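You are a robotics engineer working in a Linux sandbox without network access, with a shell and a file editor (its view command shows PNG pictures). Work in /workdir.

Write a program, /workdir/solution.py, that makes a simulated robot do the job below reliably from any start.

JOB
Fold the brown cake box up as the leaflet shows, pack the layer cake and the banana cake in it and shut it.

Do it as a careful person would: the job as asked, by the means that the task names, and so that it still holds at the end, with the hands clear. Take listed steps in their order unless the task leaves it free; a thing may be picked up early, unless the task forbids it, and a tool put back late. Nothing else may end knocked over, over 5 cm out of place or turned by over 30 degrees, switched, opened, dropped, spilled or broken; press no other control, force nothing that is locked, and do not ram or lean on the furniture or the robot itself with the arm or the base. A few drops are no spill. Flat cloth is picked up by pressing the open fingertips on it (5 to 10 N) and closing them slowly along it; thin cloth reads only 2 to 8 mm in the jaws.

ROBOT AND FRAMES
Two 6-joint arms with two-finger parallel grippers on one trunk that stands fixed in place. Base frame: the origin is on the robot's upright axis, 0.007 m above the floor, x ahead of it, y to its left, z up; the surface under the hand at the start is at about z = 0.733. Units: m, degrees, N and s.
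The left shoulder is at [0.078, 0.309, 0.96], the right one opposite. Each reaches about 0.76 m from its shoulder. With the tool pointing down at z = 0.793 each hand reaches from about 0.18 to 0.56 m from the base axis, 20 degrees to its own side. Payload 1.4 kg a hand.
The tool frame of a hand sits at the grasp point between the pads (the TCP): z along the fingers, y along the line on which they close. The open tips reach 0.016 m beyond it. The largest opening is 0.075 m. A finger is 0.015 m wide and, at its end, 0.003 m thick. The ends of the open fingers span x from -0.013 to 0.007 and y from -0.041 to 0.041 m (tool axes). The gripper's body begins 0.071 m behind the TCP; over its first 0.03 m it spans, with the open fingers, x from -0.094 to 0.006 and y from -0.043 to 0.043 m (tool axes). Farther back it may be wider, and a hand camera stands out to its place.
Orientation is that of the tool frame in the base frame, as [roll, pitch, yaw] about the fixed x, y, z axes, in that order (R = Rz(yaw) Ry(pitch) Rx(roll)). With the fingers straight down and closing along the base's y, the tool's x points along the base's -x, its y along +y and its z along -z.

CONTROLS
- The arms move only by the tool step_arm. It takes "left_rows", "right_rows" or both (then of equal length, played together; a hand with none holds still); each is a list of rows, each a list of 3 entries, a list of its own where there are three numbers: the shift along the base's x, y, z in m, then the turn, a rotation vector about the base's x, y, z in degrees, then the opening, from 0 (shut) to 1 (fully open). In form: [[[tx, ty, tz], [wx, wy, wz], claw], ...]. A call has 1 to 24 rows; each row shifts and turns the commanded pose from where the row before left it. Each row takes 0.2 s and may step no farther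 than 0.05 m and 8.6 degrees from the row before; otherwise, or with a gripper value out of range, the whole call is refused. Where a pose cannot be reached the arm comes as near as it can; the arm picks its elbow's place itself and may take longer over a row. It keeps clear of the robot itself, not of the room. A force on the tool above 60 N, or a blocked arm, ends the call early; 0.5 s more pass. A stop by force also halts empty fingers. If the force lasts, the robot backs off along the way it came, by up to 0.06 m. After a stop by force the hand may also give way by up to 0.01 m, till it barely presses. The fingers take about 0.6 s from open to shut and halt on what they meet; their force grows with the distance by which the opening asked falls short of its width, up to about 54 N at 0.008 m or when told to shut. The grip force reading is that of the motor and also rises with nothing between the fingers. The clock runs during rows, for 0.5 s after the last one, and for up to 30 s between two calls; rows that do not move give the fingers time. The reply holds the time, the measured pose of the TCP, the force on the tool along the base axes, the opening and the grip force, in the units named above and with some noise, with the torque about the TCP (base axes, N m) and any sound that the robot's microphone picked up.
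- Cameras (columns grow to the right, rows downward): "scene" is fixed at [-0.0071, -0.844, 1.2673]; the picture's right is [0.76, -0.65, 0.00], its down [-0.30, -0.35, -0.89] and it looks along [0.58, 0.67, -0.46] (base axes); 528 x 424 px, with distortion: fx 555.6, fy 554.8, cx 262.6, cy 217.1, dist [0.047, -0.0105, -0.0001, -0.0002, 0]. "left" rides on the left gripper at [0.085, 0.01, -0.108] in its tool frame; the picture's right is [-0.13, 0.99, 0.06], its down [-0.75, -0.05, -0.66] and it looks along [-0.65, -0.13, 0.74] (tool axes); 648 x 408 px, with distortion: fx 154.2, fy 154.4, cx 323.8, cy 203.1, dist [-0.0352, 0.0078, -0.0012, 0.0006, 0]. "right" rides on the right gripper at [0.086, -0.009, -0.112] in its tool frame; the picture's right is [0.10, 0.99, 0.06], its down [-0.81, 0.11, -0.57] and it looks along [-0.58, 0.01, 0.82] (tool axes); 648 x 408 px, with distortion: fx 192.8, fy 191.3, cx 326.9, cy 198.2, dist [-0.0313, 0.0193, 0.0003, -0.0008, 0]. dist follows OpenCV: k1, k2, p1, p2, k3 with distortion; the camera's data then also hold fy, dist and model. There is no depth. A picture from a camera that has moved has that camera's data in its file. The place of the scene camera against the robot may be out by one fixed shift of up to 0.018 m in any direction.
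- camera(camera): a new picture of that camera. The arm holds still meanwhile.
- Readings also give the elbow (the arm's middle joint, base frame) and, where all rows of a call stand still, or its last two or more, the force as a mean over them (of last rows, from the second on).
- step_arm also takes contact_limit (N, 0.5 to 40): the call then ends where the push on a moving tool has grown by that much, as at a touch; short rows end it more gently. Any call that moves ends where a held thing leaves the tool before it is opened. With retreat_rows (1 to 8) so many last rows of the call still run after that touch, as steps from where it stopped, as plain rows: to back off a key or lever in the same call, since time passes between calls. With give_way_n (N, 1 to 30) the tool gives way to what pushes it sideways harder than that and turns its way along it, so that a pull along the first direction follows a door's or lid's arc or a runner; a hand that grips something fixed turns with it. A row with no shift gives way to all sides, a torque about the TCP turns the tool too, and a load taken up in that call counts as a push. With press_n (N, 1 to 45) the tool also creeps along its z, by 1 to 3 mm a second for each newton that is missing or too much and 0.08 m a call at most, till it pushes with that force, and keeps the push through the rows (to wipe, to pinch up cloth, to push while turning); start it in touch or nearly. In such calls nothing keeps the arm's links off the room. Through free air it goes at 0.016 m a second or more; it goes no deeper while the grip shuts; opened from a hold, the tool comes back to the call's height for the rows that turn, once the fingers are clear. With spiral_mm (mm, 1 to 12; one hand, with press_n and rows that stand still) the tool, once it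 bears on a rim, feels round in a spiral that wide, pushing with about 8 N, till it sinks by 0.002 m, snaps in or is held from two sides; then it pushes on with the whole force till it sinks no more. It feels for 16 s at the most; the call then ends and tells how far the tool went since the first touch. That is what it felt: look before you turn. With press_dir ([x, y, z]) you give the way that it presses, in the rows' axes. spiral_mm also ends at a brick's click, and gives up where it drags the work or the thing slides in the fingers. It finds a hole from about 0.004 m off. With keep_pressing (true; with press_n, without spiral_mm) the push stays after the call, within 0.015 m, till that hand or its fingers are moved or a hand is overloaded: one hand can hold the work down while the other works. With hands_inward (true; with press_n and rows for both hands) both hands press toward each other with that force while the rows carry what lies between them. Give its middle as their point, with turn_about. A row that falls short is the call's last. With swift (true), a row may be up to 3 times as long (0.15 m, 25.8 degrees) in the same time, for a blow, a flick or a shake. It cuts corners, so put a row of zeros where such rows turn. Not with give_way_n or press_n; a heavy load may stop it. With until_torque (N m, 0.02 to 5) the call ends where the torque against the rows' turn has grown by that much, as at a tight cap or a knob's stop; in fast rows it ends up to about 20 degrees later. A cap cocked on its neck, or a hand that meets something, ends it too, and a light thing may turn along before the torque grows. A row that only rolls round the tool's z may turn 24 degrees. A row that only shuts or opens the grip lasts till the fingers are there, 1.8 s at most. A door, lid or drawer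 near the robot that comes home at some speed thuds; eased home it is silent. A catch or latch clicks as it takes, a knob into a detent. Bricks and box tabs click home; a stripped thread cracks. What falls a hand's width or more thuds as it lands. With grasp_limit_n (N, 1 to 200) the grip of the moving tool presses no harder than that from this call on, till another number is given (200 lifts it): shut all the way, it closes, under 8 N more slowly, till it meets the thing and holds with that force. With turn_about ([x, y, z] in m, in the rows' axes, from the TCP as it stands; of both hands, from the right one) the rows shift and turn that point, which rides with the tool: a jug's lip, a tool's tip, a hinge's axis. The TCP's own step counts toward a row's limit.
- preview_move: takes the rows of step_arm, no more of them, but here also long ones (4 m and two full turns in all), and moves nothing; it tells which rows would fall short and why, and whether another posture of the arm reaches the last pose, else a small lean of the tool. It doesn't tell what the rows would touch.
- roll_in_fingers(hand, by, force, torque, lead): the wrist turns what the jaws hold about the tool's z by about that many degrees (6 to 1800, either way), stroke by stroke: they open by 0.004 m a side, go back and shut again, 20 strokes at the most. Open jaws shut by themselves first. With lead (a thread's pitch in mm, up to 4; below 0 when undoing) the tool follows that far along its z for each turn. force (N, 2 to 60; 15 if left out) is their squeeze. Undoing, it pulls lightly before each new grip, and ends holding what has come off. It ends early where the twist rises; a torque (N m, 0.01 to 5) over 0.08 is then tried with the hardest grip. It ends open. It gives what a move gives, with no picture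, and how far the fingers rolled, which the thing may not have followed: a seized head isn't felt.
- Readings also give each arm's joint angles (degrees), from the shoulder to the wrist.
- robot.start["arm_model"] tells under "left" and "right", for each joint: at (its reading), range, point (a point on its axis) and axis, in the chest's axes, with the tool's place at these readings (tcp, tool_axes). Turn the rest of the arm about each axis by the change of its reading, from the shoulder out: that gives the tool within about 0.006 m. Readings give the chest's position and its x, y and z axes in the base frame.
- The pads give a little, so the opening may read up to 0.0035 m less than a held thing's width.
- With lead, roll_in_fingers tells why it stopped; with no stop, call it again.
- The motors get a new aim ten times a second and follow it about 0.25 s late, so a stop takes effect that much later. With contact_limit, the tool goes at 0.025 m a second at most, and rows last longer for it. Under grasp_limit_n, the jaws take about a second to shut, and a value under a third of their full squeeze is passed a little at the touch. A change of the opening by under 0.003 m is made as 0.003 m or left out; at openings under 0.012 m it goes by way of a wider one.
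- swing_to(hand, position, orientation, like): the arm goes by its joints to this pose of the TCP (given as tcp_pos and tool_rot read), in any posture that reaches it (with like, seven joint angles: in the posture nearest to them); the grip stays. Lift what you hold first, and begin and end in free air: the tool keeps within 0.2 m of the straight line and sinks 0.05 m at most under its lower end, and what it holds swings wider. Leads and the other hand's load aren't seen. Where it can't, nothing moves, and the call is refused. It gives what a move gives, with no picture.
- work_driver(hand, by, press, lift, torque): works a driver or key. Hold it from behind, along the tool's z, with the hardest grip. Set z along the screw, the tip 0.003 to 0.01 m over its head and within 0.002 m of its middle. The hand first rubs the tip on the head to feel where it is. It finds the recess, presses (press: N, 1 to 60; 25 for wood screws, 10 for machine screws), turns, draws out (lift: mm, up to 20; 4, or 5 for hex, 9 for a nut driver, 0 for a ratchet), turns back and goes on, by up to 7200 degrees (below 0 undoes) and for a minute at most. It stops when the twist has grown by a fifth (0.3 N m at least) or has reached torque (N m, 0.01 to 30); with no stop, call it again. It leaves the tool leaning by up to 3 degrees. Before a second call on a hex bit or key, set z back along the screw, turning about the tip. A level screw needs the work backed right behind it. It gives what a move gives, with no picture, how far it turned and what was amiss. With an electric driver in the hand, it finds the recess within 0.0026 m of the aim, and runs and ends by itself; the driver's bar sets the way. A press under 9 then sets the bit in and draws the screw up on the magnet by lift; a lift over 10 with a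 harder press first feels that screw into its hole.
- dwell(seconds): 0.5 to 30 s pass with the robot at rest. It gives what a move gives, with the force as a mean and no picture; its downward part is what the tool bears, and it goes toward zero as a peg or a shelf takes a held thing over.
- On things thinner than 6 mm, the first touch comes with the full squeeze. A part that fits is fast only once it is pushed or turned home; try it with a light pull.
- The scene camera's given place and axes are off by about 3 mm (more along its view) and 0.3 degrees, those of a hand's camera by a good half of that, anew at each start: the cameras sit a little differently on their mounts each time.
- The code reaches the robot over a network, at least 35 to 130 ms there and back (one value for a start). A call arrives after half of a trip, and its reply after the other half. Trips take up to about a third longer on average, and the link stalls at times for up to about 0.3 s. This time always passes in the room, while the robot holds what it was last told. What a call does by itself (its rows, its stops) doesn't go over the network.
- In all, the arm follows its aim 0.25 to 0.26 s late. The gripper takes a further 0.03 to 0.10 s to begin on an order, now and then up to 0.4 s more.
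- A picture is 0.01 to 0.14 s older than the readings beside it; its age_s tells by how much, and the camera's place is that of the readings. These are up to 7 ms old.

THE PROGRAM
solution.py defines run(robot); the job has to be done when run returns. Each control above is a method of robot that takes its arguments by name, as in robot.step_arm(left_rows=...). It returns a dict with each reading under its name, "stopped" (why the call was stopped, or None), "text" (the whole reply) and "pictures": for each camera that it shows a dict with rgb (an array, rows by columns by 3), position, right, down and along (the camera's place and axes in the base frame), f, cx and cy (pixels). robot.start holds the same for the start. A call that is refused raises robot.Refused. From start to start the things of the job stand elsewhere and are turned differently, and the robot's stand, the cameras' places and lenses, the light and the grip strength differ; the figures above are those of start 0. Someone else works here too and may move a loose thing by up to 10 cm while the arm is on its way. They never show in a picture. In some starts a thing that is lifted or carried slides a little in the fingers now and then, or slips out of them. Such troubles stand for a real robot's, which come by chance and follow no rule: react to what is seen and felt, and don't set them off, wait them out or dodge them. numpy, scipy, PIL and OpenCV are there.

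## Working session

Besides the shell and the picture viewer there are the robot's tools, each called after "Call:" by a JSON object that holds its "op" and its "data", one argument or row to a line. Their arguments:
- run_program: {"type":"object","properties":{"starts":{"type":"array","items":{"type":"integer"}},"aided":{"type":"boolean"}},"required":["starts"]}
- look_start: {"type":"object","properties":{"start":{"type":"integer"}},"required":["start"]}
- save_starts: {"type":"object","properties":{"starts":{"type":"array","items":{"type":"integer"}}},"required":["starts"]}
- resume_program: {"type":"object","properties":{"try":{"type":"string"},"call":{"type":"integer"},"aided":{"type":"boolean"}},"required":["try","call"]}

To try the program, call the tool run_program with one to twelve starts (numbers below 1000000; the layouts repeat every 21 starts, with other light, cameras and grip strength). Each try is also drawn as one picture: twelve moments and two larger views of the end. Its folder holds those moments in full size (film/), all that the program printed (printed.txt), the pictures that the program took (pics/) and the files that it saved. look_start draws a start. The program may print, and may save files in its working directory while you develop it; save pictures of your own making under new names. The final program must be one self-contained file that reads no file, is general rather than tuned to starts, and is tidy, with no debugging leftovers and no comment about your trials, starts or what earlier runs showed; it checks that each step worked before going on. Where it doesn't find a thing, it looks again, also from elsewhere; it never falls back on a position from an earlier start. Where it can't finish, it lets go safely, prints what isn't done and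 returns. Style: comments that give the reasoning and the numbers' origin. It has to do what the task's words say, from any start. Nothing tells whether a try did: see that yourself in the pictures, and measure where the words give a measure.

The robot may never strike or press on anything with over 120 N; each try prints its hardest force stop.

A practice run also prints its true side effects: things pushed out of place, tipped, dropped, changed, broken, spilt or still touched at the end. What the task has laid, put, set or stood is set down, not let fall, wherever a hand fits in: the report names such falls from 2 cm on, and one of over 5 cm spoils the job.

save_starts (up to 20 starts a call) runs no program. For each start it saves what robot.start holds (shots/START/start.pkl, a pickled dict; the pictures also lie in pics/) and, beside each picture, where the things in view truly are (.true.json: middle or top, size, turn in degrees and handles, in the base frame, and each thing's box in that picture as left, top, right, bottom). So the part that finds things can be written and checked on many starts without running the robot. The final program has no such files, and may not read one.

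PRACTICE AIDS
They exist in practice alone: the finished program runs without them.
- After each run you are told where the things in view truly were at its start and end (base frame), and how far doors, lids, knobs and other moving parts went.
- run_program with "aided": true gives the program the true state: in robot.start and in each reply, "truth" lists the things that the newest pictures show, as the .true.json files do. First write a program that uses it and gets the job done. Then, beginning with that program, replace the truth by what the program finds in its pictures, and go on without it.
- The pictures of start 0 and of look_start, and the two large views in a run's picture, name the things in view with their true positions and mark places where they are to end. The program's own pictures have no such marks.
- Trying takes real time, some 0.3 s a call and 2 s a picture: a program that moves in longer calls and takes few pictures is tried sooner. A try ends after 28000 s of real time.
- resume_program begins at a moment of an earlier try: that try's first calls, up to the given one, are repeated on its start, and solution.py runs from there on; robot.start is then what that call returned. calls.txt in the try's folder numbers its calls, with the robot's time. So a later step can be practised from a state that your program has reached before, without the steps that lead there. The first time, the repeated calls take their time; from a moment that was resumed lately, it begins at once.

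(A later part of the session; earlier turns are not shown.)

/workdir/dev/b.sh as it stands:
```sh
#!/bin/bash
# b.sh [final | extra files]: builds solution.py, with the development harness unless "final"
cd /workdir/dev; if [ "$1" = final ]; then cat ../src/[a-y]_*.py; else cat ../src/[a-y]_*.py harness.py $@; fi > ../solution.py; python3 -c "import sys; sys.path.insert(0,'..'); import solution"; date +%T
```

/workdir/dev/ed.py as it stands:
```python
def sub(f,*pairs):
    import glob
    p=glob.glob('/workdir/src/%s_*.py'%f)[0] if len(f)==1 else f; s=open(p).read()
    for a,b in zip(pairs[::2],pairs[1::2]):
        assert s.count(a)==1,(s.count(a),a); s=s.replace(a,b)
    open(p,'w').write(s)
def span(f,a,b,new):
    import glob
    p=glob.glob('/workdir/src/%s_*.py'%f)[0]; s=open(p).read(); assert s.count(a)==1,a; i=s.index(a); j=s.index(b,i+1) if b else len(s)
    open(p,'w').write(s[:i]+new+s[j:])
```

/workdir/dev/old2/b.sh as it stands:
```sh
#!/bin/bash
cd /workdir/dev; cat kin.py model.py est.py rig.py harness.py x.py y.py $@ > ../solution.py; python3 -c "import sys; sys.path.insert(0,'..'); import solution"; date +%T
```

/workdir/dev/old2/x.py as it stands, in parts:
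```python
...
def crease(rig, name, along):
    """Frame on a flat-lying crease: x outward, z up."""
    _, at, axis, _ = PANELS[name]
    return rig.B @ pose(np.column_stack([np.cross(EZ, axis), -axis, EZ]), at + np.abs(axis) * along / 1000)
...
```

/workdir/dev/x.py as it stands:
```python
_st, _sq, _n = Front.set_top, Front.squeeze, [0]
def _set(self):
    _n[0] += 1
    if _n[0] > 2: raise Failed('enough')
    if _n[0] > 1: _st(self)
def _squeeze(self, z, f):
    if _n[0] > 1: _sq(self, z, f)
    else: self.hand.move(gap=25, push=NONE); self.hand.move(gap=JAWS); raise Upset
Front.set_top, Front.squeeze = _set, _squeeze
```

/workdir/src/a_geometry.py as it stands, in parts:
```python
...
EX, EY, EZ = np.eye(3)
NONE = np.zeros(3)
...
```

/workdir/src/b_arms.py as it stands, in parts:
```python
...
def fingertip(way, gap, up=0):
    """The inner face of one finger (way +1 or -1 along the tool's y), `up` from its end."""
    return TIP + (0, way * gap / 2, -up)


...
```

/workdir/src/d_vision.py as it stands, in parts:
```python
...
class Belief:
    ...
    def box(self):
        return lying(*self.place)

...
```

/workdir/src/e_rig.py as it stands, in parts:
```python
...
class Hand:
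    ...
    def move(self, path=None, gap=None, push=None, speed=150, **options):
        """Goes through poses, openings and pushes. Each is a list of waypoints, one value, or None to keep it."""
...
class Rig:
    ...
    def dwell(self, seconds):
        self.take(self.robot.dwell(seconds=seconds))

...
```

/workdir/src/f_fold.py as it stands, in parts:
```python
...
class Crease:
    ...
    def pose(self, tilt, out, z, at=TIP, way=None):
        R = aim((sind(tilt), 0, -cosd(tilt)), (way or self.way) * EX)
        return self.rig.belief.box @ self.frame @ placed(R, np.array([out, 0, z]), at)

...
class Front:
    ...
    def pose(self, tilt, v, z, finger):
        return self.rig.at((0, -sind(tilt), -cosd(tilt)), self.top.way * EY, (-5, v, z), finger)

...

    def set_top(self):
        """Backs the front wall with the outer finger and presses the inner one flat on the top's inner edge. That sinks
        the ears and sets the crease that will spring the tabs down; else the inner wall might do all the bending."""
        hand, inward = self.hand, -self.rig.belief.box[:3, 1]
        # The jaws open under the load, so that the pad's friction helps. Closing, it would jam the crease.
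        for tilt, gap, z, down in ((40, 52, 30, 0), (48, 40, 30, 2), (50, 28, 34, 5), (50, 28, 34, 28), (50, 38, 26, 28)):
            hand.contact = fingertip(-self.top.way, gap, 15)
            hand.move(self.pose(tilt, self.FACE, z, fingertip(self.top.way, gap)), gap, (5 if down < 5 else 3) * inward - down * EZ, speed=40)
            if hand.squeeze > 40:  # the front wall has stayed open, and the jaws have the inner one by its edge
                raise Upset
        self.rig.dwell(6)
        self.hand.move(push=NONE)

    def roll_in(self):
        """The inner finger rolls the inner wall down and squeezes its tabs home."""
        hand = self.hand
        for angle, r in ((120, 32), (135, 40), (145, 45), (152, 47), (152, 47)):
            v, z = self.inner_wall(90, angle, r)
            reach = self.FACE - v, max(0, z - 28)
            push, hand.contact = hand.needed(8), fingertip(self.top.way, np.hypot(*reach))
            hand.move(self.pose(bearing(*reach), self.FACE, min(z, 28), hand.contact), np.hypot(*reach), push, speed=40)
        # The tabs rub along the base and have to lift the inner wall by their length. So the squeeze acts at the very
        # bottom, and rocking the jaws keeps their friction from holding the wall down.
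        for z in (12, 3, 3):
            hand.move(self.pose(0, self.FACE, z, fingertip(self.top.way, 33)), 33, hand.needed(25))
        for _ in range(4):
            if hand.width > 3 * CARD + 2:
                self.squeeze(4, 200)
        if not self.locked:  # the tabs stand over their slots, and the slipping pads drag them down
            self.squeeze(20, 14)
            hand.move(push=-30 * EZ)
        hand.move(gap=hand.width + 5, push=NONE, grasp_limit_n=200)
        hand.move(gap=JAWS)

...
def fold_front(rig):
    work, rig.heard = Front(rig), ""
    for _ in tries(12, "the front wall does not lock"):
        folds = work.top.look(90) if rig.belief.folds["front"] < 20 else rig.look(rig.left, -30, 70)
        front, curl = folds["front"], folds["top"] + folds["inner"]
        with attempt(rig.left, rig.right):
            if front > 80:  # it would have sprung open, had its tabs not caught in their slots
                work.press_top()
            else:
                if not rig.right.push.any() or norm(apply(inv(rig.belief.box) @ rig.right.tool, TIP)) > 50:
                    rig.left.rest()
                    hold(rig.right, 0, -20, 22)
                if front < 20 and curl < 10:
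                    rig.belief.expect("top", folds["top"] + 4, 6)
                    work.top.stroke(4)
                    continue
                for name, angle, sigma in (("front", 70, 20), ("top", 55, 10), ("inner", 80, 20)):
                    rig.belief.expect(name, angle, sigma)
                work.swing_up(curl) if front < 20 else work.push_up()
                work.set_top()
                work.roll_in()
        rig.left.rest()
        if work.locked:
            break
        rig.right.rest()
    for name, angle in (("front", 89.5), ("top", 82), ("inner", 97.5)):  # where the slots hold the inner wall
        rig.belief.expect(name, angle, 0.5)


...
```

```bash
cd /workdir; cat src/b_arms.py | sed -n 1,103p
```

```text
# ---------------------------------------------------------------- the arms

# Link lengths and joint ranges are those of robot.start["arm_model"], the ranges less 2 degrees.
SIDE = {"left": 1, "right": -1}
SHOULDER_OUT, UPPER, FORE, FORE_UP, WRIST = 20, 264, 245, 60, 74
TOOL = np.array([44, 0, 166.3])
LOW = np.array([-148.0, -88, 14, -88, -88, -118])
HIGH = np.array([148.0, 118, 175, 88, 88, 118])
TIP = np.array([0, 0, 16.0])  # the fingers' ends in the tool's frame
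JAWS = 75.0
DOWN = np.diag([-1.0, 1, -1])


def foot(hand):
    return np.array([60.0, 300 * SIDE[hand], 960])


def read_joints(hand, reply):
    """The six real joints among the seven readings, with the mirroring of the right arm undone."""
    q, s = reply[hand + "_joint angles"], -SIDE[hand]
    return np.array([s * q[0], q[1], q[3], q[4], s * (q[5] - 90), s * q[6]])


def read_pose(hand, reply):
    R = Rotation.from_euler("xyz", reply[hand + "_tool_rot"], degrees=True).as_matrix()
    return pose(R, 1000 * np.array(reply[hand + "_tcp_pos"]))


def chain(hand, q):
    """The tool's pose, and a point and the direction of each joint's axis."""
    R1 = rot(EZ, q[0])
    R2 = R1 @ rot(EY, q[1])
    R3 = R2 @ rot(EY, q[2])
    R4 = R3 @ rot(EY, q[3])
    R5 = R4 @ rot(EX, q[4])
    R6 = R5 @ rot(EZ, q[5])
    p1 = foot(hand)
    p2 = p1 + R1[:, 0] * SHOULDER_OUT
    p3 = p2 + R2[:, 2] * UPPER
    p4 = p3 + R3[:, 2] * FORE - R3[:, 0] * FORE_UP
    p5 = p4 + R4[:, 2] * WRIST
    axes = np.array([EZ, R1[:, 1], R1[:, 1], R1[:, 1], R4[:, 0], R5[:, 2]])
    return pose(R6, p5 + R6 @ TOOL), np.array([p1, p2, p3, p4, p5, p5]), axes


def solve(hand, T):
    """The joint angles for a tool pose, with the elbow up and the wrist unflipped."""
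    R = T[:3, :3]
    w = T[:3, 3] - R @ TOOL - foot(hand)
    q1 = bearing(w[0], w[1])
    M = rot(EZ, -q1) @ R
    pitch = bearing(M[2, 2], M[0, 2]) % 360
    r = np.hypot(w[0], w[1]) - SHOULDER_OUT - WRIST * sind(pitch)
    z = w[2] - WRIST * cosd(pitch)
    fore = np.hypot(FORE, FORE_UP)
    bend = np.degrees(np.arccos(np.clip((r * r + z * z - UPPER ** 2 - fore ** 2) / (2 * UPPER * fore), -1, 1)))
    q2 = bearing(z, r) - bearing(UPPER + fore * cosd(bend), fore * sind(bend))
    q3 = bend + bearing(FORE, FORE_UP)
    return np.array([q1, q2, q3, pitch - q2 - q3, -np.degrees(np.arcsin(np.clip(M[1, 2], -1, 1))), bearing(M[1, 1], M[1, 0])])


def room(q):
    """Degrees left to the nearest joint stop. A nearly straight elbow counts as one: under 50 degrees, which is
    a room of 3, the hand can be 10 mm short of its reading."""
    return min((q - LOW).min(), (HIGH - q).min(), (q[2] - 25) / 9)


def aim(z, y):
    """Tool axes with the fingers along z, closing as nearly along y as that allows."""
    z = unit(z)
    y = unit(y - np.dot(y, z) * z)
    return np.column_stack([np.cross(y, z), y, z])


def placed(R, point, at=TIP):
    """The tool pose that puts the tool's point `at` on `point`."""
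    return pose(R, point - R @ at)


def fingertip(way, gap, up=0):
    """The inner face of one finger (way +1 or -1 along the tool's y), `up` from its end."""
    return TIP + (0, way * gap / 2, -up)


def hand_shapes(gap):
    """The gripper as convex lumps in the tool's frame: the task's figures, and the taper that the hand's camera shows."""
    finger = np.vstack([corners((-7, 6), (0, 3), [16]), corners([-45], (0, 10), [-28]), corners((-94, 7), (0, 20), (-52, -71))])
    fingers = [(finger + (0, gap / 2, 0)) * (1, way, 1) for way in (1, -1)]
    return fingers + [corners((-94, 8), (-45, 45), (-60, -90)), corners((-75, -13), (-30, 30), (-90, -200))]


CAMERA_LUMP = np.vstack([corners((72, 104), (-24, 24), (-100, -136)), corners([-20], (-6, 6), (-112, -128))])


def arm_shapes(hand, q):
    """The links as convex lumps in the base frame."""
    _, (_, shoulder, elbow, wrist, knuckle, _), axes = chain(hand, q)
    up = -FORE_UP * (rot(EZ, q[0]) @ rot(EY, q[1] + q[2]))[:, 0]
    ball = unit(corners(*[(-1, 0, 1)] * 3))
    links = [(shoulder, elbow, 50), (elbow, elbow + up, 52), (elbow + up, wrist, 38), (wrist, knuckle, 58)]
    return [np.vstack([a + radius * ball, b + radius * ball]) for a, b, radius in links]
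```

```bash
cd /workdir/dev; for r in 067 068 069 070; do cat ../runs/${r}*/notes.txt | cut -c1-700; done; ./py tr.py 069 left 564 590 front top inner | cut -c1-120; ./py tr.py 068 left 418 440 front top inner | cut -c1-120
```

```text
[618] <546 91,98 -2,1,0 TO~17> swing_up: fs=86 nfe=91 ffe=91 FR=90 TO=37 IN=47 (fs=88 FR=88 TO=82 IN=58) set_top: TO=75 IN=54 {614 heard: click, click} roll_in: TO=80 IN=99  #4 done
[622] END  cpu 2
[450] <403 97,100 2,1,0 TO~10> swing_up: nfe=97 ffe=104 FR=91 TO=55 IN=21 (ns=90 nfe=90 ffe=90 TO=98 IN=37) set_top: FR=83 TO=80 IN=24 {444 heard: click, click} roll_in: FR=90 IN=97  #4 done
[454] END  cpu 1
[611] <546 89,98 -2,1,0 TO~17> swing_up: fs=86 nfe=92 ffe=92 FR=90 TO=39 IN=44 LEFT (fs=89 FR=88 TO=86 IN=56) set_top:  LEFT roll_in: TO=78 IN=101 <602 89,97 0,1,0 FR~93 TO~55 IN~80> {608 heard: click, click} press_top: TO=89 IN=90  #4 done
[613] END  cpu 1
[1373] <546 94,98 -2,1,0 TO~17> swing_up: fs=86 nfe=92 ffe=92 FR=90 TO=38 IN=45 set_top:  LEFT LEFT LEFT UPSET( roll_in@582) <593 98,94 -3,1,0 TO~55 IN~80> hold: nfe=88 ffe=85 FR=52 TO=25 IN=65 push_up: FR=69 (ns=90 fs=90 ffe=88 FR=51 TO=10 IN=111) set_top:  roll_in: ns=87 nfe=97 FR=53 IN=72 <669 98,91 -2,0,1 FR~47 TO~57 IN~83> hold:  push_up: FR=67 (FR=32 TO=7 IN=121) set_top: FR=40 TO=-3 roll_in: FR=55 TO=8 IN=71 <743 97,95 -1,0,0 FR~47 TO~56 IN~80> hold: FR=52 push_up: FR=67 (FR=33 TO=5 IN=122) set_top: FR=39 TO=-2 roll_in: nfe=100 ffe=91 FR=54 TO=10 IN=72 <819 98,94 -2,1,0 FR~47 TO~41 IN~43> hold:  push_up: FR=68 LEFT (FR=27 IN=118) set_top: FR=39 TO=-3 {888 stopped in row 10 (left hand)
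[1383] END  cpu 11
564 3 g40 w40 4N -3,83,37 -3,56,67 F 0,-4,-4 | 90.5 36.1 41.5  
565 2 g28 w26 1N -3,86,50 -2,70,71 F 0,-1,-2 | 90.4 26.0 28.4 d0,-2,0,0 STOP
566 st w26 0N -3,86,50 -3,70,71 F 1,-2,-3 | 90.5 25.8 28.2 d0,-2,0,0 
567 1 g28 w27 6N -1,81,47 -1,65,68 F 1,-5,-12 | 90.5 35.2 38.3 d0,-2,0,0 
568 9 g28 w26 44N -2,78,33 -3,61,52 F 0,-1,-26 | 87.7 82.5 57.6 d0,-2,0,0 
569 1 g38 w40 9N -3,80,10 -4,53,39 F -3,2,-20 | 87.8 82.9 59.1 d0,-2,0,0 
570 dw w40 9N -2,80,10 -3,53,38 F -3,3,-19 | 87.7 86.3 56.2 d0,-2,0,0 
571 11 g38 w40 9N -4,86,6 -4,58,35 F -1,2,3 | 87.5 85.8 55.2 d0,-2,0,0 
572 10 g38 w38 1N -8,86,24 -7,54,45 F 1,0,-1 | 83.8 73.4 50.7 d0,-2,0,0 STOP
573 st w38 1N -7,87,24 -7,55,45 F 0,0,0 | 83.7 73.2 50.7 d0,-2,0,0 
574 5 g38 w38 0N -16,96,38 -15,60,51 F 6,-4,-1 | 77.3 67.5 46.8 d0,-2,0,0 
575 7 g37 w38 0N 1,89,46 1,51,47 F -6,1,-5 | 81.3 69.4 53.5 d0,-2,0,0 
576 2 g35 w35 1N -5,85,23 -5,50,24 F 0,1,-3 | 87.1 77.6 67.2 d0,-2,0,0 
577 1 g31 w30 1N -5,85,17 -5,55,17 F 0,0,-3 | 88.2 85.7 67.7 d0,-2,0,0 
578 1 g31 w30 1N -6,85,14 -6,55,14 F 1,0,-3 | 88.3 86.3 68.3 d0,-2,0,0 
579 1 g33 w33 0N -10,87,8 -10,54,7 F 2,-2,-3 | 88.2 85.4 67.9 d0,-2,0,0 
580 1 g33 w33 0N -9,87,4 -9,53,3 F 3,-1,-6 | 88.1 84.9 67.6 d0,-2,0,0 
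581 1 g33 w33 0N -5,84,4 -5,51,4 F 0,0,-5 | 88.1 84.9 67.6 d0,-2,0,0 
582 2 g23 w25 16N 0,80,4 0,55,4 F -5,2,2 | 90.1 87.2 74.8 d0,-2,0,0 
583 1 g23 w24 8N -2,83,3 -2,60,4 F -3,3,2 | 88.8 87.3 76.6 d0,-2,0,0 
584 1 g0 w18 50N -12,89,2 -12,71,2 F 3,-3,4 | 90.3 74.2 95.0 d0,-2,0,0 
585 8 g0 w8 52N -20,91,3 -20,83,2 F 8,-7,-3 | 90.1 72.8 107.5  
586 dw w8 52N -8,83,4 -8,75,4 F 1,-1,-3 | 90.1 72.8 107.4  
587 1 g23 w23 0N 0,87,6 0,63,6 F -4,4,0 | 89.7 73.0 105.9  
588 1 g23 w23 0N 2,85,18 2,62,18 F -6,4,3 | 89.7 73.0 105.9  
589 1 g0 w9 13N -4,84,18 -4,75,18 F -1,0,-1 | 89.9 73.8 106.4  
418 2 g75 w75 0N -8,129,36 -7,66,76 F 3,-4,-2 | 90.6 17.1 22.2  
419 2 g75 w75 0N -10,120,26 -8,56,65 F 4,-7,-5 | 90.9 46.9 22.4  
420 1 g75 w75 0N -4,106,26 -4,43,66 F 1,-3,-4 | 91.0 54.6 21.1  
421 3 g52 w52 2N -9,81,36 -9,42,70 F 5,-2,-3 | 90.6 49.8 19.4  
422 3 g40 w41 3N 4,81,39 3,55,70 F -6,-4,-3 | 90.6 47.2 17.9  
423 2 g28 w28 4N -6,80,44 -6,63,66 F 4,-3,-8 | 90.7 48.7 17.3  
424 9 g28 w29 8N 0,81,31 0,63,53 F -1,1,-21 | 88.2 97.5 35.1  
425 1 g38 w39 7N 1,82,18 0,56,47 F -1,1,-20 | 88.4 98.0 36.6  
426 dw w39 8N 1,82,17 0,56,47 F -1,2,-18 | 88.5 98.0 36.6  
427 11 g38 w38 1N -4,86,24 -4,61,53 F 0,0,0 | 83.2 80.5 24.0  
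428 10 g38 w38 0N -8,86,37 -8,50,51 F 3,-1,-3 | 90.5 75.9 24.8  
429 7 g37 w38 0N -8,84,35 -8,46,37 F 2,-2,-4 | 90.4 90.9 31.3  
430 2 g35 w35 0N -6,83,31 -6,48,32 F 2,-1,-5 | 90.3 97.2 35.4  
431 2 g31 w32 1N -5,83,19 -5,51,20 F 1,-1,-5 | 90.1 97.0 50.6  
432 1 g31 w32 1N -15,87,7 -15,56,7 F 6,-3,-4 | 90.1 97.7 56.3  
433 1 g33 w32 1N -9,83,6 -9,52,6 F 1,0,-3 | 90.1 97.5 56.5  
434 1 g33 w32 1N -18,90,3 -18,58,2 F 8,-5,-6 | 90.0 97.3 56.6  
435 1 g33 w32 1N -10,84,3 -10,52,3 F 2,0,-3 | 89.9 97.3 56.6  
436 2 g23 w26 27N -8,84,1 -8,59,2 F 0,-2,2 | 89.0 94.3 66.4  
437 1 g23 w24 14N -5,85,2 -5,61,2 F -1,0,2 | 88.8 89.2 73.8  
438 1 g0 w9 30N -6,81,2 -6,72,3 F -2,1,2 | 89.9 71.0 109.1  
439 8 g0 w8 55N -19,89,2 -19,81,2 F 9,-5,-3 | 90.0 74.2 106.1 d2,0,0,1 
```

```bash
cd /workdir/dev; python3 - <<'E'
import sys; sys.path.insert(0,'/workdir/dev')
from ed import *
sub('f','    def set_top(self):','    def set_top(self, again):',
'''        for tilt, gap, z, down in ((40, 52, 30, 0), (48, 40, 30, 2), (50, 28, 34, 5), (50, 28, 34, 28), (50, 38, 26, 28)):
''','''        stations = [(40, 52, 30, 0), (48, 40, 30, 2), (50, 28, 34, 5), (50, 28, 34, 28), (50, 38, 26, 28)]
        if again:  # an inner wall that has been rolled before is too limp to serve as a lever
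            stations += [(62, 32, 26, 8), (62, 32, 24, 30), (64, 42, 12, 30)]
        for tilt, gap, z, down in stations:
''','work.set_top()','work.set_top(again=front >= 20)')
E
sed -i 's/def _set(self):/def _set(self, again):/; s/_st(self)/_st(self, again)/' x.py; ./b.sh ckpt.py x.py
```

```text
05:18:39
```

Call:
{"op": "resume_program", "data": {
  "try": "064_start17",
  "call": 542,
  "aided": true
}}

```text
start 17: the program ran to its end; ended at 981 s after 90 calls; force stops 0; side effects: none; picture: runs/072_start17/film.png
truly, at the start (base frame, m): brown cake box middle [0.459, -0.213, 0.735], turned -160.0 degrees; layer cake middle [0.483, 0.11, 0.748], turned 89.0 degrees; brown cake box inside top [0.46, -0.215, 0.736], turned -160.0 degrees; banana cake middle [0.686, 0.274, 0.748], turned -34.0 degrees; brown cake box right front ear middle [0.311, -0.153, 0.735], turned to -0.0 degrees (shut 90.0, open 0.0); brown cake box wall top middle [0.412, -0.084, 0.735], turned to -0.0 degrees (shut 90.0, open 0.0); brown cake box front wall middle [0.422, -0.112, 0.735], turned to -0.0 degrees (shut 90.0, open 0.0); brown cake box right side middle [0.348, -0.254, 0.735], turned to 0.0 degrees (shut 90.0, open 0.0); brown cake box inner wall middle [0.402, -0.056, 0.735], turned to -0.0 degrees (shut 90.0, open 0.0); brown cake box right back ear middle [0.385, -0.355, 0.735], turned to 0.0 degrees (shut 90.0, open 0.0); brown cake box left front ear middle [0.533, -0.072, 0.735], turned to -0.0 degrees (shut 90.0, open 0.0); brown cake box back wall middle [0.496, -0.315, 0.735], turned to -0.0 degrees (shut 90.0, open 0.0); brown cake box left side middle [0.57, -0.173, 0.735], turned to 0.0 degrees (shut 90.0, open 0.0); brown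 cake box left back ear middle [0.607, -0.274, 0.735], turned to 0.0 degrees (shut 90.0, open 0.0); brown cake box right lid wing middle [0.431, -0.452, 0.735], turned to 0.0 degrees (shut 90.0, open 0.0)
truly, at the end (base frame, m): brown cake box middle [0.422, -0.03, 0.735], turned 179.0 degrees; layer cake middle [0.6, 0.226, 0.748], turned 172.0 degrees; brown cake box inside top [0.422, -0.032, 0.737], turned 179.0 degrees; banana cake middle [0.623, 0.121, 0.748], turned -18.0 degrees; brown cake box lid flap middle [0.414, -0.34, 0.735], turned to 0.0 degrees (shut 90.0, open 0.0); brown cake box right lid wing middle [0.309, -0.242, 0.735], turned to 0.2 degrees (shut 90.0, open 0.0); brown cake box lid middle [0.417, -0.242, 0.735], turned to -0.0 degrees (shut 90.0, open 0.0); brown cake box wall top middle [0.424, 0.085, 0.78], turned to 28.5 degrees (shut 90.0, open 0.0); brown cake box inner wall middle [0.424, 0.065, 0.8], turned to 60.6 degrees (shut 90.0, open 0.0); brown cake box right front ear middle [0.36, 0.051, 0.763], turned to 87.7 degrees (shut 90.0, open 0.0); brown cake box front wall middle [0.424, 0.068, 0.756], turned to 51.9 degrees (shut 90.0, open 0.0); brown cake box left lid wing middle [0.524, -0.247, 0.735], turned to 0.3 degrees (shut 90.0, open 0.0); brown cake box back wall middle [0.419, -0.139, 0.735], turned to 0.0 degrees (shut 90.0, open 0.0); brown cake box right back ear middle [0.356, -0.107, 0.763], turned to 90.2 degrees (shut 90.0, open 0.0); brown cake box left front ear middle [0.488, 0.05, 0.764], turned to 83.4 degrees (shut 90.0, open 0.0); brown cake box left back ear middle [0.484, -0.111, 0.764], turned to 89.0 degrees (shut 90.0, open 0.0)
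truly, parts that move: brown cake box right front ear turns from 90 (shut) to 0 (open) degrees: -0 at the start, -0 to 92.1 on the way, 87.7 at the end; brown cake box wall top turns from 90 (shut) to 0 (open) degrees: -0 at the start, -0 to 54.6 on the way, 28.5 at the end; brown cake box front wall turns from 90 (shut) to 0 (open) degrees: -0 at the start, -0 to 90.5 on the way, 51.9 at the end; brown cake box right side turns from 90 (shut) to 0 (open) degrees: 0 at the start, 0 to 86.8 on the way, 86.6 at the end; brown cake box inner wall turns from 90 (shut) to 0 (open) degrees: -0 at the start, -0 to 110.6 on the way, 60.6 at the end; brown cake box right back ear turns from 90 (shut) to 0 (open) degrees: 0 at the start, 0 to 90.3 on the way, 90.2 at the end; brown cake box left front ear turns from 90 (shut) to 0 (open) degrees: -0 at the start, -0 to 92.2 on the way, 83.4 at the end; brown cake box back wall turns from 90 (shut) to 0 (open) degrees: -0 at the start, -0 to 0.2 on the way, 0 at the end
Stopped, because enough. Not done: roll and lock the front wall
```

```bash
cd /workdir/dev; cat ../runs/072*/notes.txt | cut -c1-900;  ./py tr.py 072 left 598 618 front top inner | cut -c1-120
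```

```text
[622] <546 94,98 -3,1,0 TO~17> swing_up: fs=86 nfe=91 ffe=92 FR=90 TO=40 IN=45 set_top:  LEFT LEFT UPSET( roll_in@577) <588 97,93 -3,0,0 TO~56 IN~80> hold: nfe=88 ffe=85 FR=52 TO=29 IN=61 push_up: nfe=90 ffe=91 FR=90 UPSET( set_top@602) <613 98,93 -3,0,0 TO~56 IN~80> hold: ffe=84 FR=52 push_up: ffe=91 FR=90 FAILED enough 
[632] END ffe=83 FR=52 cpu 2
598 7 g75 w75 1N -11,84,35 -10,29,86 F 5,-9,-2 | 90.5 28.5 60.7  
599 2 g52 w52 1N -5,82,37 -5,43,71 F 1,-4,-4 | 90.5 28.5 60.7  
600 3 g40 w40 1N -4,83,31 -4,56,60 F -1,-4,-2 | 90.5 30.6 64.7  
601 2 g28 w27 3N 1,84,33 0,66,53 F -5,-3,-5 | 87.8 40.1 91.5  
602 10 g28 w27 48N -2,77,35 -2,60,55 F -3,2,-25 | 87.2 48.2 89.8  
603 3 g41 w41 2N -7,86,21 -8,59,52 F -2,-1,0 | 83.0 38.6 81.9  
604 3 g41 w41 0N -7,109,61 -7,82,92 F -1,0,1 | 55.4 29.3 60.8  
605 st w41 0N -8,108,61 -9,82,91 F 0,0,1 | 55.3 29.3 60.8  
606 st w41 0N -8,108,61 -8,81,92 F 1,-1,1 | 53.3 29.3 60.8  
607 1 g41 w41 0N 0,107,87 -1,80,118 F -6,0,2 | 51.9 29.3 60.8  
608 9 g75 w75 0N -75,398,158 -111,332,158 F -2,1,0 | 51.9 29.3 60.8  
609 st w75 0N -76,398,158 -112,332,158 F -1,0,0 | 51.9 29.3 60.8  
610 st w75 0N -75,398,158 -110,332,158 F -2,0,-1 | 51.9 29.3 60.8  
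611 9 g75 w75 0N -17,110,101 -63,51,101 F 7,-6,1 | 51.9 29.3 60.8  
614 9 g75 w75 0N -82,396,154 -119,330,154 F 4,0,0 | 51.9 29.3 60.8  
615 st w75 0N -76,396,154 -112,331,153 F -2,0,1 | 51.9 29.3 60.8  
616 st w75 0N -77,396,154 -114,331,154 F 0,-1,0 | 51.9 29.3 60.8  
617 st w75 0N -77,396,154 -114,331,154 F 0,0,0 | 51.9 29.3 60.8  
```

```bash
cd /workdir/dev; ./py tr.py 072 left 598 604 front top inner 'near side' 'far side' 'near front ear' 'far front ear' | cut -c1-150;  ./py tr.py 071 left 609 616 front top inner 'near side' 'far side' 'near front ear' 'far front ear' | cut -c1-150; ./py tr.py 069 left 566 572 front top inner 'near side' 'far side' 'near front ear' 'far front ear' | cut -c1-150; ./py tr.py 070 left 600 615 front top inner | cut -c1-150; ls ../runs/072*/film
```

```text
598 7 g75 w75 1N -11,84,35 -10,29,86 F 5,-9,-2 | 90.5 28.5 60.7 86.6 85.3 90.2 91.2  
599 2 g52 w52 1N -5,82,37 -5,43,71 F 1,-4,-4 | 90.5 28.5 60.7 86.6 85.3 91.6 91.3  
600 3 g40 w40 1N -4,83,31 -4,56,60 F -1,-4,-2 | 90.5 30.6 64.7 86.6 85.3 91.6 91.4  
601 2 g28 w27 3N 1,84,33 0,66,53 F -5,-3,-5 | 87.8 40.1 91.5 86.7 85.4 89.4 89.3  
602 10 g28 w27 48N -2,77,35 -2,60,55 F -3,2,-25 | 87.2 48.2 89.8 86.6 85.9 89.3 89.2  
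603 3 g41 w41 2N -7,86,21 -8,59,52 F -2,-1,0 | 83.0 38.6 81.9 86.6 86.1 88.8 88.7  
609 2 g52 w52 1N -4,83,36 -4,44,70 F 1,-4,-3 | 90.4 29.7 64.5 86.7 86.2 90.1 90.6  
610 3 g40 w40 1N -1,83,31 -1,56,60 F -1,-2,-3 | 90.4 31.2 68.1 86.7 86.3 90.1 90.7  
611 2 g28 w28 2N -1,85,31 -1,66,51 F -1,-3,-5 | 86.7 41.6 93.3 86.8 86.4 89.2 89.2  
612 10 g28 w29 10N -1,80,30 -2,61,52 F -3,1,-21 | 86.8 46.5 91.0 86.8 86.6 89.2 89.2  
613 1 g38 w39 9N -2,81,12 -3,54,40 F -4,3,-18 | 87.3 49.7 92.4 87.0 86.9 89.3 89.3  
614 dw w39 8N -3,81,12 -4,54,40 F -2,3,-19 | 87.1 52.0 90.5 87.2 87.2 89.3 89.3  
615 12 g38 w38 2N -2,88,18 -2,62,47 F -2,0,0 | 84.9 40.7 90.3 87.2 87.2 89.1 89.1  
566 st w26 0N -3,86,50 -3,70,71 F 1,-2,-3 | 90.5 25.8 28.2 86.6 86.0 90.1 90.7 d0,-2,0,0 
567 1 g28 w27 6N -1,81,47 -1,65,68 F 1,-5,-12 | 90.5 35.2 38.3 86.7 86.1 90.4 91.1 d0,-2,0,0 
568 9 g28 w26 44N -2,78,33 -3,61,52 F 0,-1,-26 | 87.7 82.5 57.6 88.2 88.1 89.4 89.4 d0,-2,0,0 
569 1 g38 w40 9N -3,80,10 -4,53,39 F -3,2,-20 | 87.8 82.9 59.1 88.5 88.5 89.4 89.4 d0,-2,0,0 
570 dw w40 9N -2,80,10 -3,53,38 F -3,3,-19 | 87.7 86.3 56.2 89.1 89.1 89.4 89.4 d0,-2,0,0 
571 11 g38 w40 9N -4,86,6 -4,58,35 F -1,2,3 | 87.5 85.8 55.2 89.3 89.3 89.4 89.4 d0,-2,0,0 
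600 st w75 0N -82,398,154 -118,332,154 F 0,0,0 | 51.9 24.8 65.1  
601 9 g75 w75 0N -2,152,120 -2,98,173 F -2,-1,0 | 51.9 24.8 65.0  
602 5 g75 w75 0N -3,151,24 -3,98,77 F -1,0,-1 | 51.9 24.8 65.0  
603 3 g75 w75 0N -2,122,24 -2,69,77 F -2,-1,0 | 61.7 25.4 66.8  
604 2 g75 w75 0N -2,101,25 -2,48,78 F -3,0,0 | 52.5 25.4 65.2  
605 1 g75 w75 0N -6,95,20 -5,41,72 F 1,-3,0 | 59.0 25.4 65.1  
606 1 g75 w75 0N -5,91,21 -4,37,73 F 0,-3,0 | 69.3 25.4 65.1  
607 2 g52 w53 7N -12,94,20 -10,52,52 F 6,-5,-1 | 62.4 26.7 88.7  
608 3 g40 w50 52N -6,92,23 -5,56,58 F 3,-1,-7 | 57.1 9.5 106.9  
609 2 g28 w50 50N -2,94,20 -2,60,55 F -1,0,-3 | 54.5 9.5 107.8  
610 9 g28 w48 56N -1,90,25 0,58,61 F 0,1,-24 | 52.9 10.1 108.5  
611 1 g38 w48 54N -1,90,24 -1,57,60 F -1,-3,-26 | 52.5 10.1 109.0  
612 dw w47 47N -1,90,23 -1,59,58 F -1,-3,-25 | 50.6 10.2 111.3  
613 11 g38 w47 46N -7,97,17 -6,65,51 F 3,-2,0 | 49.8 10.1 111.5  
614 10 g38 w45 46N -7,96,35 -7,55,52 F 1,-8,-2 | 59.7 -7.0 125.7 d0,-1,7,0 
00_848s.png
01_848s.png
02_855s.png
03_855s.png
04_900s.png
05_900s.png
06_906s.png
07_906s.png
08_946s.png
09_946s.png
10_981s.png
11_981s.png
```

```bash
cd /workdir/dev; python3 - <<'E'
import sys; sys.path.insert(0,'/workdir/dev')
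from ed import *
span('f','    def set_top(self, again):','    def roll_in(self):','''    def set_top(self):
        """Backs the front wall with the outer finger and presses the inner one flat on the top's inner edge. That sinks
        the ears and sets the crease that will spring the tabs down; else the inner wall might do all the bending."""
        hand, inward = self.hand, -self.rig.belief.box[:3, 1]
        # A steeper finger would only press the inner wall onto the ears. The jaws open under the load, so that the
        # pad's friction helps; closing, it would jam the crease.
        for tilt, gap, z, down in ((42, 58, 30, 0), (56, 46, 26, 0), (63, 36, 24, 4), (63, 36, 22, 28), (63, 42, 15, 28)):
            hand.contact = fingertip(-self.top.way, gap, 6)
            hand.move(self.pose(tilt, self.FACE, z, fingertip(self.top.way, gap)), gap, 6 * inward - down * EZ, speed=40)
        self.rig.dwell(6)
        hand.move(push=NONE)

''')
sub('f','work.set_top(again=front >= 20)','work.set_top()')
E
grep -n "def roll_in" ../src/f_fold.py; sed -i 's/def _set(self, again):/def _set(self):/; s/_st(self, again)/_st(self)/' x.py; ./b.sh ckpt.py x.py
```

```text
334:    def roll_in(self):
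05:23:14
```

Call:
{"op": "resume_program", "data": {
  "try": "064_start17",
  "call": 542,
  "aided": true
}}

```text
start 17: the program ran to its end; ended at 1030 s after 114 calls; force stops 0; side effects: none; picture: runs/073_start17/film.png
truly, at the start (base frame, m): brown cake box middle [0.459, -0.213, 0.735], turned -160.0 degrees; layer cake middle [0.483, 0.11, 0.748], turned 89.0 degrees; brown cake box inside top [0.46, -0.215, 0.736], turned -160.0 degrees; banana cake middle [0.686, 0.274, 0.748], turned -34.0 degrees; brown cake box right front ear middle [0.311, -0.153, 0.735], turned to -0.0 degrees (shut 90.0, open 0.0); brown cake box wall top middle [0.412, -0.084, 0.735], turned to -0.0 degrees (shut 90.0, open 0.0); brown cake box front wall middle [0.422, -0.112, 0.735], turned to -0.0 degrees (shut 90.0, open 0.0); brown cake box right side middle [0.348, -0.254, 0.735], turned to 0.0 degrees (shut 90.0, open 0.0); brown cake box inner wall middle [0.402, -0.056, 0.735], turned to -0.0 degrees (shut 90.0, open 0.0); brown cake box right back ear middle [0.385, -0.355, 0.735], turned to 0.0 degrees (shut 90.0, open 0.0); brown cake box left front ear middle [0.533, -0.072, 0.735], turned to -0.0 degrees (shut 90.0, open 0.0); brown cake box back wall middle [0.496, -0.315, 0.735], turned to -0.0 degrees (shut 90.0, open 0.0); brown cake box left side middle [0.57, -0.173, 0.735], turned to 0.0 degrees (shut 90.0, open 0.0); brown cake box left back ear middle [0.607, -0.274, 0.735], turned to 0.0 degrees (shut 90.0, open 0.0); brown cake box right lid wing middle [0.431, -0.452, 0.735], turned to 0.0 degrees (shut 90.0, open 0.0)
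truly, at the end (base frame, m): brown cake box middle [0.42, -0.03, 0.735], turned 179.0 degrees; layer cake middle [0.6, 0.226, 0.748], turned 172.0 degrees; brown cake box inside top [0.42, -0.032, 0.737], turned 179.0 degrees; banana cake middle [0.623, 0.121, 0.748], turned -18.0 degrees; brown cake box lid flap middle [0.414, -0.34, 0.735], turned to 0.0 degrees (shut 90.0, open 0.0); brown cake box right lid wing middle [0.308, -0.243, 0.735], turned to 0.2 degrees (shut 90.0, open 0.0); brown cake box lid middle [0.416, -0.242, 0.735], turned to -0.0 degrees (shut 90.0, open 0.0); brown cake box wall top middle [0.422, 0.084, 0.78], turned to 36.9 degrees (shut 90.0, open 0.0); brown cake box inner wall middle [0.421, 0.059, 0.793], turned to 70.7 degrees (shut 90.0, open 0.0); brown cake box left lid wing middle [0.523, -0.247, 0.735], turned to 0.3 degrees (shut 90.0, open 0.0); brown cake box front wall middle [0.421, 0.068, 0.756], turned to 52.1 degrees (shut 90.0, open 0.0); brown cake box right front ear middle [0.357, 0.05, 0.763], turned to 87.7 degrees (shut 90.0, open 0.0); brown cake box back wall middle [0.418, -0.139, 0.735], turned to 0.0 degrees (shut 90.0, open 0.0); brown cake box right back ear middle [0.354, -0.107, 0.763], turned to 90.2 degrees (shut 90.0, open 0.0); brown cake box left front ear middle [0.485, 0.049, 0.763], turned to 85.1 degrees (shut 90.0, open 0.0); brown cake box left back ear middle [0.482, -0.11, 0.763], turned to 89.0 degrees (shut 90.0, open 0.0)
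truly, parts that move: brown cake box right front ear turns from 90 (shut) to 0 (open) degrees: -0 at the start, -0 to 92.6 on the way, 87.7 at the end; brown cake box wall top turns from 90 (shut) to 0 (open) degrees: -0 at the start, -0 to 68.5 on the way, 36.9 at the end; brown cake box front wall turns from 90 (shut) to 0 (open) degrees: -0 at the start, -0 to 90.5 on the way, 52.1 at the end; brown cake box right side turns from 90 (shut) to 0 (open) degrees: 0 at the start, 0 to 87.9 on the way, 86.7 at the end; brown cake box inner wall turns from 90 (shut) to 0 (open) degrees: -0 at the start, -0 to 120.6 on the way, 70.7 at the end; brown cake box right back ear turns from 90 (shut) to 0 (open) degrees: 0 at the start, 0 to 90.3 on the way, 90.2 at the end; brown cake box left front ear turns from 90 (shut) to 0 (open) degrees: -0 at the start, -0 to 93 on the way, 85.1 at the end; brown cake box back wall turns from 90 (shut) to 0 (open) degrees: -0 at the start, -0 to 0.2 on the way, 0 at the end
Stopped, because enough. Not done: roll and lock the front wall
```

```bash
cd /workdir/dev; cat ../runs/073*/notes.txt | cut -c1-900;  ./py tr.py 073 left 596 640 front top inner | cut -c1-120
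```

```text
[643] <546 89,98 -2,1,0 TO~17> swing_up: fs=86 nfe=91 ffe=92 FR=90 TO=39 IN=45 set_top:  LEFT LEFT UPSET( roll_in@576) <587 98,97 -2,0,0 TO~57 IN~82> hold: nfe=88 ffe=85 FR=52 TO=28 IN=63 push_up: nfe=92 ffe=91 FR=90 (TO=68 IN=76) set_top: nfe=89 FR=81 TO=47 IN=73 LEFT roll_in: ffe=86 FR=56 TO=38 <634 98,94 -2,0,0 TO~34> hold: FR=52 push_up: ffe=90 FR=90 FAILED enough 
[656] END ffe=85 FR=52 cpu 2
596 2 g58 w58 2N -3,83,35 -3,39,74 F 0,-5,-3 | 90.5 27.8 62.8  
597 5 g46 w46 2N -4,84,23 -4,57,61 F 1,-5,0 | 90.5 28.4 64.3  
598 3 g36 w37 4N -1,84,23 -1,66,56 F -2,-5,-5 | 88.2 35.7 84.8  
599 10 g36 w39 13N 0,80,23 -1,62,57 F -4,-2,-24 | 87.5 56.8 80.8  
600 1 g42 w44 11N -3,79,18 -3,59,57 F 0,-3,-25 | 90.5 59.7 79.3  
601 dw w44 11N -2,79,17 -3,59,56 F -2,-3,-26 | 90.1 68.5 76.1  
602 12 g42 w42 1N -2,87,15 -2,67,52 F -2,-2,2 | 81.4 47.4 72.8  
603 14 g38 w38 1N -3,85,28 -4,49,42 F -1,0,-1 | 83.6 46.1 82.3  
604 7 g37 w36 2N -2,81,29 -2,45,30 F -3,0,0 | 89.5 51.1 87.2  
605 2 g35 w35 1N -5,83,28 -5,48,28 F 0,-1,-3 | 89.4 51.4 89.0  
606 1 g31 w30 2N -9,86,20 -9,56,19 F 3,-5,-5 | 90.3 55.7 95.1  
607 1 g31 w30 1N -11,86,14 -11,55,14 F 4,-3,-2 | 90.2 56.7 96.7  
608 1 g33 w34 1N -13,87,7 -13,53,6 F 4,-4,-2 | 87.8 54.0 95.8  
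609 1 g33 w33 1N -7,83,4 -7,50,4 F 0,-1,-4 | 88.0 53.3 97.8  
610 1 g33 w33 2N -4,81,4 -4,48,4 F -2,-1,-4 | 88.0 53.3 97.8  
611 2 g23 w22 2N -8,84,4 -8,62,3 F 1,0,1 | 89.3 55.9 109.1  STOP
612 st w22 2N -5,84,4 -5,62,4 F 0,-1,-1 | 89.3 56.0 109.0  
613 1 g23 w22 2N -9,86,4 -9,64,4 F 3,-2,-1 | 89.3 56.0 109.0  
614 1 g23 w22 2N 1,81,4 1,60,4 F -4,3,1 | 89.3 56.2 109.0  
615 1 g0 w8 34N -2,81,4 -2,73,4 F -3,1,0 | 90.5 59.3 120.1  
616 8 g0 w8 57N -11,85,3 -11,77,3 F 3,-2,-1 | 90.4 61.1 118.5  
617 dw w8 57N -10,85,3 -10,77,3 F 2,-3,-2 | 90.4 61.1 118.5  
618 1 g23 w23 1N -5,85,5 -5,61,6 F 0,0,0 | 89.0 58.1 105.1  
619 1 g23 w21 2N 1,79,9 1,58,10 F -6,6,6 | 89.3 57.1 108.9  
620 2 g23 w23 1N -1,83,21 -1,60,22 F -3,3,3 | 88.8 54.3 105.2  
621 1 g0 w8 23N 0,82,23 0,73,23 F -4,1,0 | 90.5 58.8 120.6  
622 8 g0 w9 23N -14,89,21 -14,80,21 F 6,-5,-3 | 90.5 60.3 119.3  
623 dw w9 24N -7,84,22 -7,76,22 F 2,-2,-3 | 90.5 60.3 119.2  
624 12 g0 w9 24N 0,76,24 0,67,24 F -3,1,-28 | 90.4 60.8 118.7  
625 12 g14 w13 2N -11,87,18 -11,74,18 F 2,-3,2 | 90.0 59.1 115.0  
626 1 g75 w75 0N -6,112,20 -6,37,21 F -1,0,0 | 56.1 37.9 70.9  
627 2 g75 w75 0N -2,117,74 -2,42,74 F -1,0,1 | 52.1 37.9 70.8  
628 10 g75 w75 0N -73,395,155 -110,330,155 F -5,0,-1 | 52.1 37.9 70.8  
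629 st w75 0N -78,395,154 -115,330,155 F -1,0,0 | 52.1 37.9 70.8  
630 st w75 0N -77,394,154 -114,329,155 F -2,1,0 | 52.1 37.9 70.8  
631 st w75 0N -78,395,154 -115,330,155 F -1,0,0 | 52.1 37.9 70.8  
632 9 g75 w75 0N -16,103,104 -62,44,104 F 7,-6,0 | 52.1 37.9 70.8  
635 9 g75 w75 0N -70,400,154 -107,335,154 F -5,0,0 | 52.1 37.9 70.8  
636 st w75 0N -72,400,154 -109,335,153 F -2,0,0 | 52.1 37.9 70.8  
637 st w75 0N -74,400,153 -111,334,153 F -1,1,0 | 52.1 37.9 70.8  
638 st w75 0N -73,400,153 -110,335,153 F -1,0,0 | 52.1 37.9 70.8  
639 st w75 0N -74,399,153 -111,334,153 F -1,1,0 | 52.1 37.9 70.8  
```

```bash
cd /workdir/dev; python3 - <<'E'
import sys; sys.path.insert(0,'/workdir/dev')
from ed import *
sub('f','''        # A steeper finger would only press the inner wall onto the ears. The jaws open under the load, so that the
        # pad's friction helps; closing, it would jam the crease.
''','''        # A steeper finger would only press the inner wall onto the ears. Once the inner pad bears the load, the outer
        # finger comes off the wall, or its friction would jam the crease.
''','(63, 42, 15, 28)','(57, 44, 15, 28)')
E
./b.sh ckpt.py x.py
```

```text
05:29:19
```

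Call:
{"op": "resume_program", "data": {
  "try": "064_start17",
  "call": 542,
  "aided": true
}}

```text
start 17: the program ran to its end; ended at 1037 s after 119 calls; force stops 0; side effects: none; picture: runs/074_start17/film.png
truly, at the start (base frame, m): brown cake box middle [0.459, -0.213, 0.735], turned -160.0 degrees; layer cake middle [0.483, 0.11, 0.748], turned 89.0 degrees; brown cake box inside top [0.46, -0.215, 0.736], turned -160.0 degrees; banana cake middle [0.686, 0.274, 0.748], turned -34.0 degrees; brown cake box right front ear middle [0.311, -0.153, 0.735], turned to -0.0 degrees (shut 90.0, open 0.0); brown cake box wall top middle [0.412, -0.084, 0.735], turned to -0.0 degrees (shut 90.0, open 0.0); brown cake box front wall middle [0.422, -0.112, 0.735], turned to -0.0 degrees (shut 90.0, open 0.0); brown cake box right side middle [0.348, -0.254, 0.735], turned to 0.0 degrees (shut 90.0, open 0.0); brown cake box inner wall middle [0.402, -0.056, 0.735], turned to -0.0 degrees (shut 90.0, open 0.0); brown cake box right back ear middle [0.385, -0.355, 0.735], turned to 0.0 degrees (shut 90.0, open 0.0); brown cake box left front ear middle [0.533, -0.072, 0.735], turned to -0.0 degrees (shut 90.0, open 0.0); brown cake box back wall middle [0.496, -0.315, 0.735], turned to -0.0 degrees (shut 90.0, open 0.0); brown cake box left side middle [0.57, -0.173, 0.735], turned to 0.0 degrees (shut 90.0, open 0.0); brown cake box left back ear middle [0.607, -0.274, 0.735], turned to 0.0 degrees (shut 90.0, open 0.0); brown cake box right lid wing middle [0.431, -0.452, 0.735], turned to 0.0 degrees (shut 90.0, open 0.0)
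truly, at the end (base frame, m): brown cake box middle [0.419, -0.029, 0.735], turned 179.0 degrees; layer cake middle [0.6, 0.226, 0.748], turned 172.0 degrees; brown cake box inside top [0.419, -0.031, 0.737], turned 179.0 degrees; banana cake middle [0.623, 0.121, 0.748], turned -18.0 degrees; brown cake box lid flap middle [0.415, -0.339, 0.735], turned to 0.0 degrees (shut 90.0, open 0.0); brown cake box right lid wing middle [0.309, -0.242, 0.735], turned to 0.2 degrees (shut 90.0, open 0.0); brown cake box lid middle [0.416, -0.24, 0.735], turned to -0.0 degrees (shut 90.0, open 0.0); brown cake box wall top middle [0.421, 0.086, 0.78], turned to 33.0 degrees (shut 90.0, open 0.0); brown cake box inner wall middle [0.42, 0.062, 0.794], turned to 71.6 degrees (shut 90.0, open 0.0); brown cake box front wall middle [0.42, 0.069, 0.756], turned to 52.0 degrees (shut 90.0, open 0.0); brown cake box right front ear middle [0.356, 0.051, 0.763], turned to 87.7 degrees (shut 90.0, open 0.0); brown cake box left lid wing middle [0.524, -0.245, 0.735], turned to 0.3 degrees (shut 90.0, open 0.0); brown cake box back wall middle [0.418, -0.137, 0.735], turned to 0.0 degrees (shut 90.0, open 0.0); brown cake box left front ear middle [0.484, 0.051, 0.763], turned to 85.0 degrees (shut 90.0, open 0.0); brown cake box right back ear middle [0.354, -0.106, 0.763], turned to 90.2 degrees (shut 90.0, open 0.0); brown cake box left back ear middle [0.482, -0.108, 0.763], turned to 88.9 degrees (shut 90.0, open 0.0)
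truly, parts that move: brown cake box right front ear turns from 90 (shut) to 0 (open) degrees: -0 at the start, -0 to 92.4 on the way, 87.7 at the end; brown cake box wall top turns from 90 (shut) to 0 (open) degrees: -0 at the start, -0 to 59.9 on the way, 33 at the end; brown cake box front wall turns from 90 (shut) to 0 (open) degrees: -0 at the start, -0 to 90.6 on the way, 52 at the end; brown cake box right side turns from 90 (shut) to 0 (open) degrees: 0 at the start, 0 to 87.9 on the way, 86.7 at the end; brown cake box inner wall turns from 90 (shut) to 0 (open) degrees: -0 at the start, -0 to 123.4 on the way, 71.6 at the end; brown cake box right back ear turns from 90 (shut) to 0 (open) degrees: 0 at the start, 0 to 90.3 on the way, 90.2 at the end; brown cake box left front ear turns from 90 (shut) to 0 (open) degrees: -0 at the start, -0 to 91.9 on the way, 85 at the end; brown cake box back wall turns from 90 (shut) to 0 (open) degrees: -0 at the start, -0 to 0.1 on the way, 0 at the end
Stopped, because enough. Not done: roll and lock the front wall
```

```bash
cd /workdir/dev; cat ../runs/074*/notes.txt | cut -c1-900;  ./py tr.py 074 left 596 630 front top inner | cut -c1-120
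```

```text
[650] <546 94,98 -2,1,0 TO~17> swing_up: fs=86 nfe=91 ffe=91 FR=90 TO=37 IN=48 set_top:  LEFT LEFT LEFT UPSET( roll_in@581) <592 96,96 -1,1,0 TO~57 IN~85> hold: nfe=88 ffe=85 FR=52 TO=24 IN=70 push_up: nfe=92 ffe=92 FR=90 (nfe=89 FR=88 TO=56 IN=88) LEFT set_top: ffe=89 FR=83 TO=38 LEFT roll_in: ffe=86 FR=55 TO=33 IN=72 <641 97,98 -1,1,0 TO~70 IN~83> hold: FR=52 push_up: ffe=90 FR=90 FAILED enough 
[661] END ffe=85 FR=52 cpu 2
596 st w75 0N -72,398,154 -108,333,154 F -1,0,0 | 51.5 23.5 70.1  
597 st w75 0N -71,399,154 -108,333,154 F -2,-1,1 | 51.5 23.5 70.1  
598 9 g75 w75 0N -12,151,121 -11,95,171 F 7,-1,0 | 51.5 23.5 70.1  
599 4 g75 w75 0N -7,150,33 -7,94,83 F 5,-1,-2 | 51.5 23.5 70.1  
600 7 g75 w75 0N -10,85,34 -9,30,84 F 4,-8,2 | 90.5 23.2 70.1  
601 2 g58 w58 1N 2,82,37 2,38,75 F -4,-4,-3 | 90.5 23.2 70.1  
602 5 g46 w46 1N -2,84,24 -2,57,61 F -2,-3,2 | 90.4 23.7 70.4  
603 3 g36 w37 5N -2,84,23 -2,67,56 F -1,-7,-6 | 88.3 29.5 91.0  
604 10 g36 w38 12N 0,80,25 -1,63,59 F -4,-2,-25 | 87.1 47.1 89.9  
605 2 g44 w45 12N -5,79,10 -5,53,47 F -1,-1,-22 | 87.8 55.6 88.5  
606 dw w45 10N -5,79,10 -6,53,47 F 0,-1,-22 | 87.7 56.3 87.8  
607 12 g44 w44 1N -5,85,13 -4,61,49 F 0,0,-1 | 84.4 39.6 87.5  STOP
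608 st w44 1N -5,85,12 -4,61,48 F 0,0,0 | 84.3 39.2 87.5  
609 1 g44 w44 1N -8,85,14 -7,61,50 F 3,-1,-1 | 83.2 37.9 86.1  
610 12 g38 w39 1N -6,87,28 -6,51,42 F 0,-2,1 | 83.1 35.2 91.1  
611 7 g37 w36 1N -11,89,30 -11,53,30 F 4,-5,0 | 89.0 40.2 96.8  
612 2 g35 w35 1N -6,84,25 -6,49,25 F 2,-2,-3 | 89.7 42.1 100.7  
613 1 g31 w31 1N -3,82,20 -3,51,20 F 0,-1,-3 | 90.1 44.1 105.7  
614 1 g31 w31 2N -3,83,17 -3,51,17 F 0,-1,-4 | 90.1 44.6 107.0  
615 1 g33 w32 1N -5,83,9 -5,52,9 F 0,-2,-2 | 88.7 41.9 109.9  
616 1 g33 w32 1N -6,83,4 -6,52,4 F 1,-2,-4 | 88.6 42.3 109.3  
617 1 g33 w32 2N -7,84,3 -7,53,3 F 2,-2,-3 | 88.6 42.4 109.2  
618 2 g23 w22 2N -6,83,4 -6,62,4 F 0,0,0 | 90.0 44.1 119.6  STOP
619 st w22 2N -6,83,3 -6,62,3 F 0,1,2 | 89.9 44.1 119.6  
620 1 g23 w22 3N -10,87,4 -10,65,3 F 3,-4,-1 | 89.9 44.2 119.6  
621 1 g23 w22 1N 2,80,4 2,59,5 F -4,4,0 | 89.9 44.5 119.6  
622 1 g0 w8 57N -7,85,3 -7,77,3 F 2,-1,1 | 90.6 56.4 122.9  
623 8 g0 w8 57N -9,84,4 -9,76,4 F 3,-2,-5 | 90.5 59.3 120.2  
624 dw w8 57N -8,84,3 -8,76,3 F 2,-2,-3 | 90.5 59.4 120.1  
625 1 g23 w23 1N 2,81,6 2,58,7 F -5,3,2 | 89.4 49.0 113.9  
626 1 g23 w23 2N -6,86,7 -6,63,7 F 0,0,4 | 89.4 48.9 113.9  
627 2 g23 w23 1N -2,85,20 -2,62,20 F -2,1,2 | 89.2 46.5 113.1  
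628 1 g0 w10 15N 5,79,22 5,69,22 F -7,5,4 | 90.6 53.0 123.4  
629 8 g0 w9 9N -9,86,20 -9,77,20 F 3,-3,-2 | 90.5 59.2 120.1  
```

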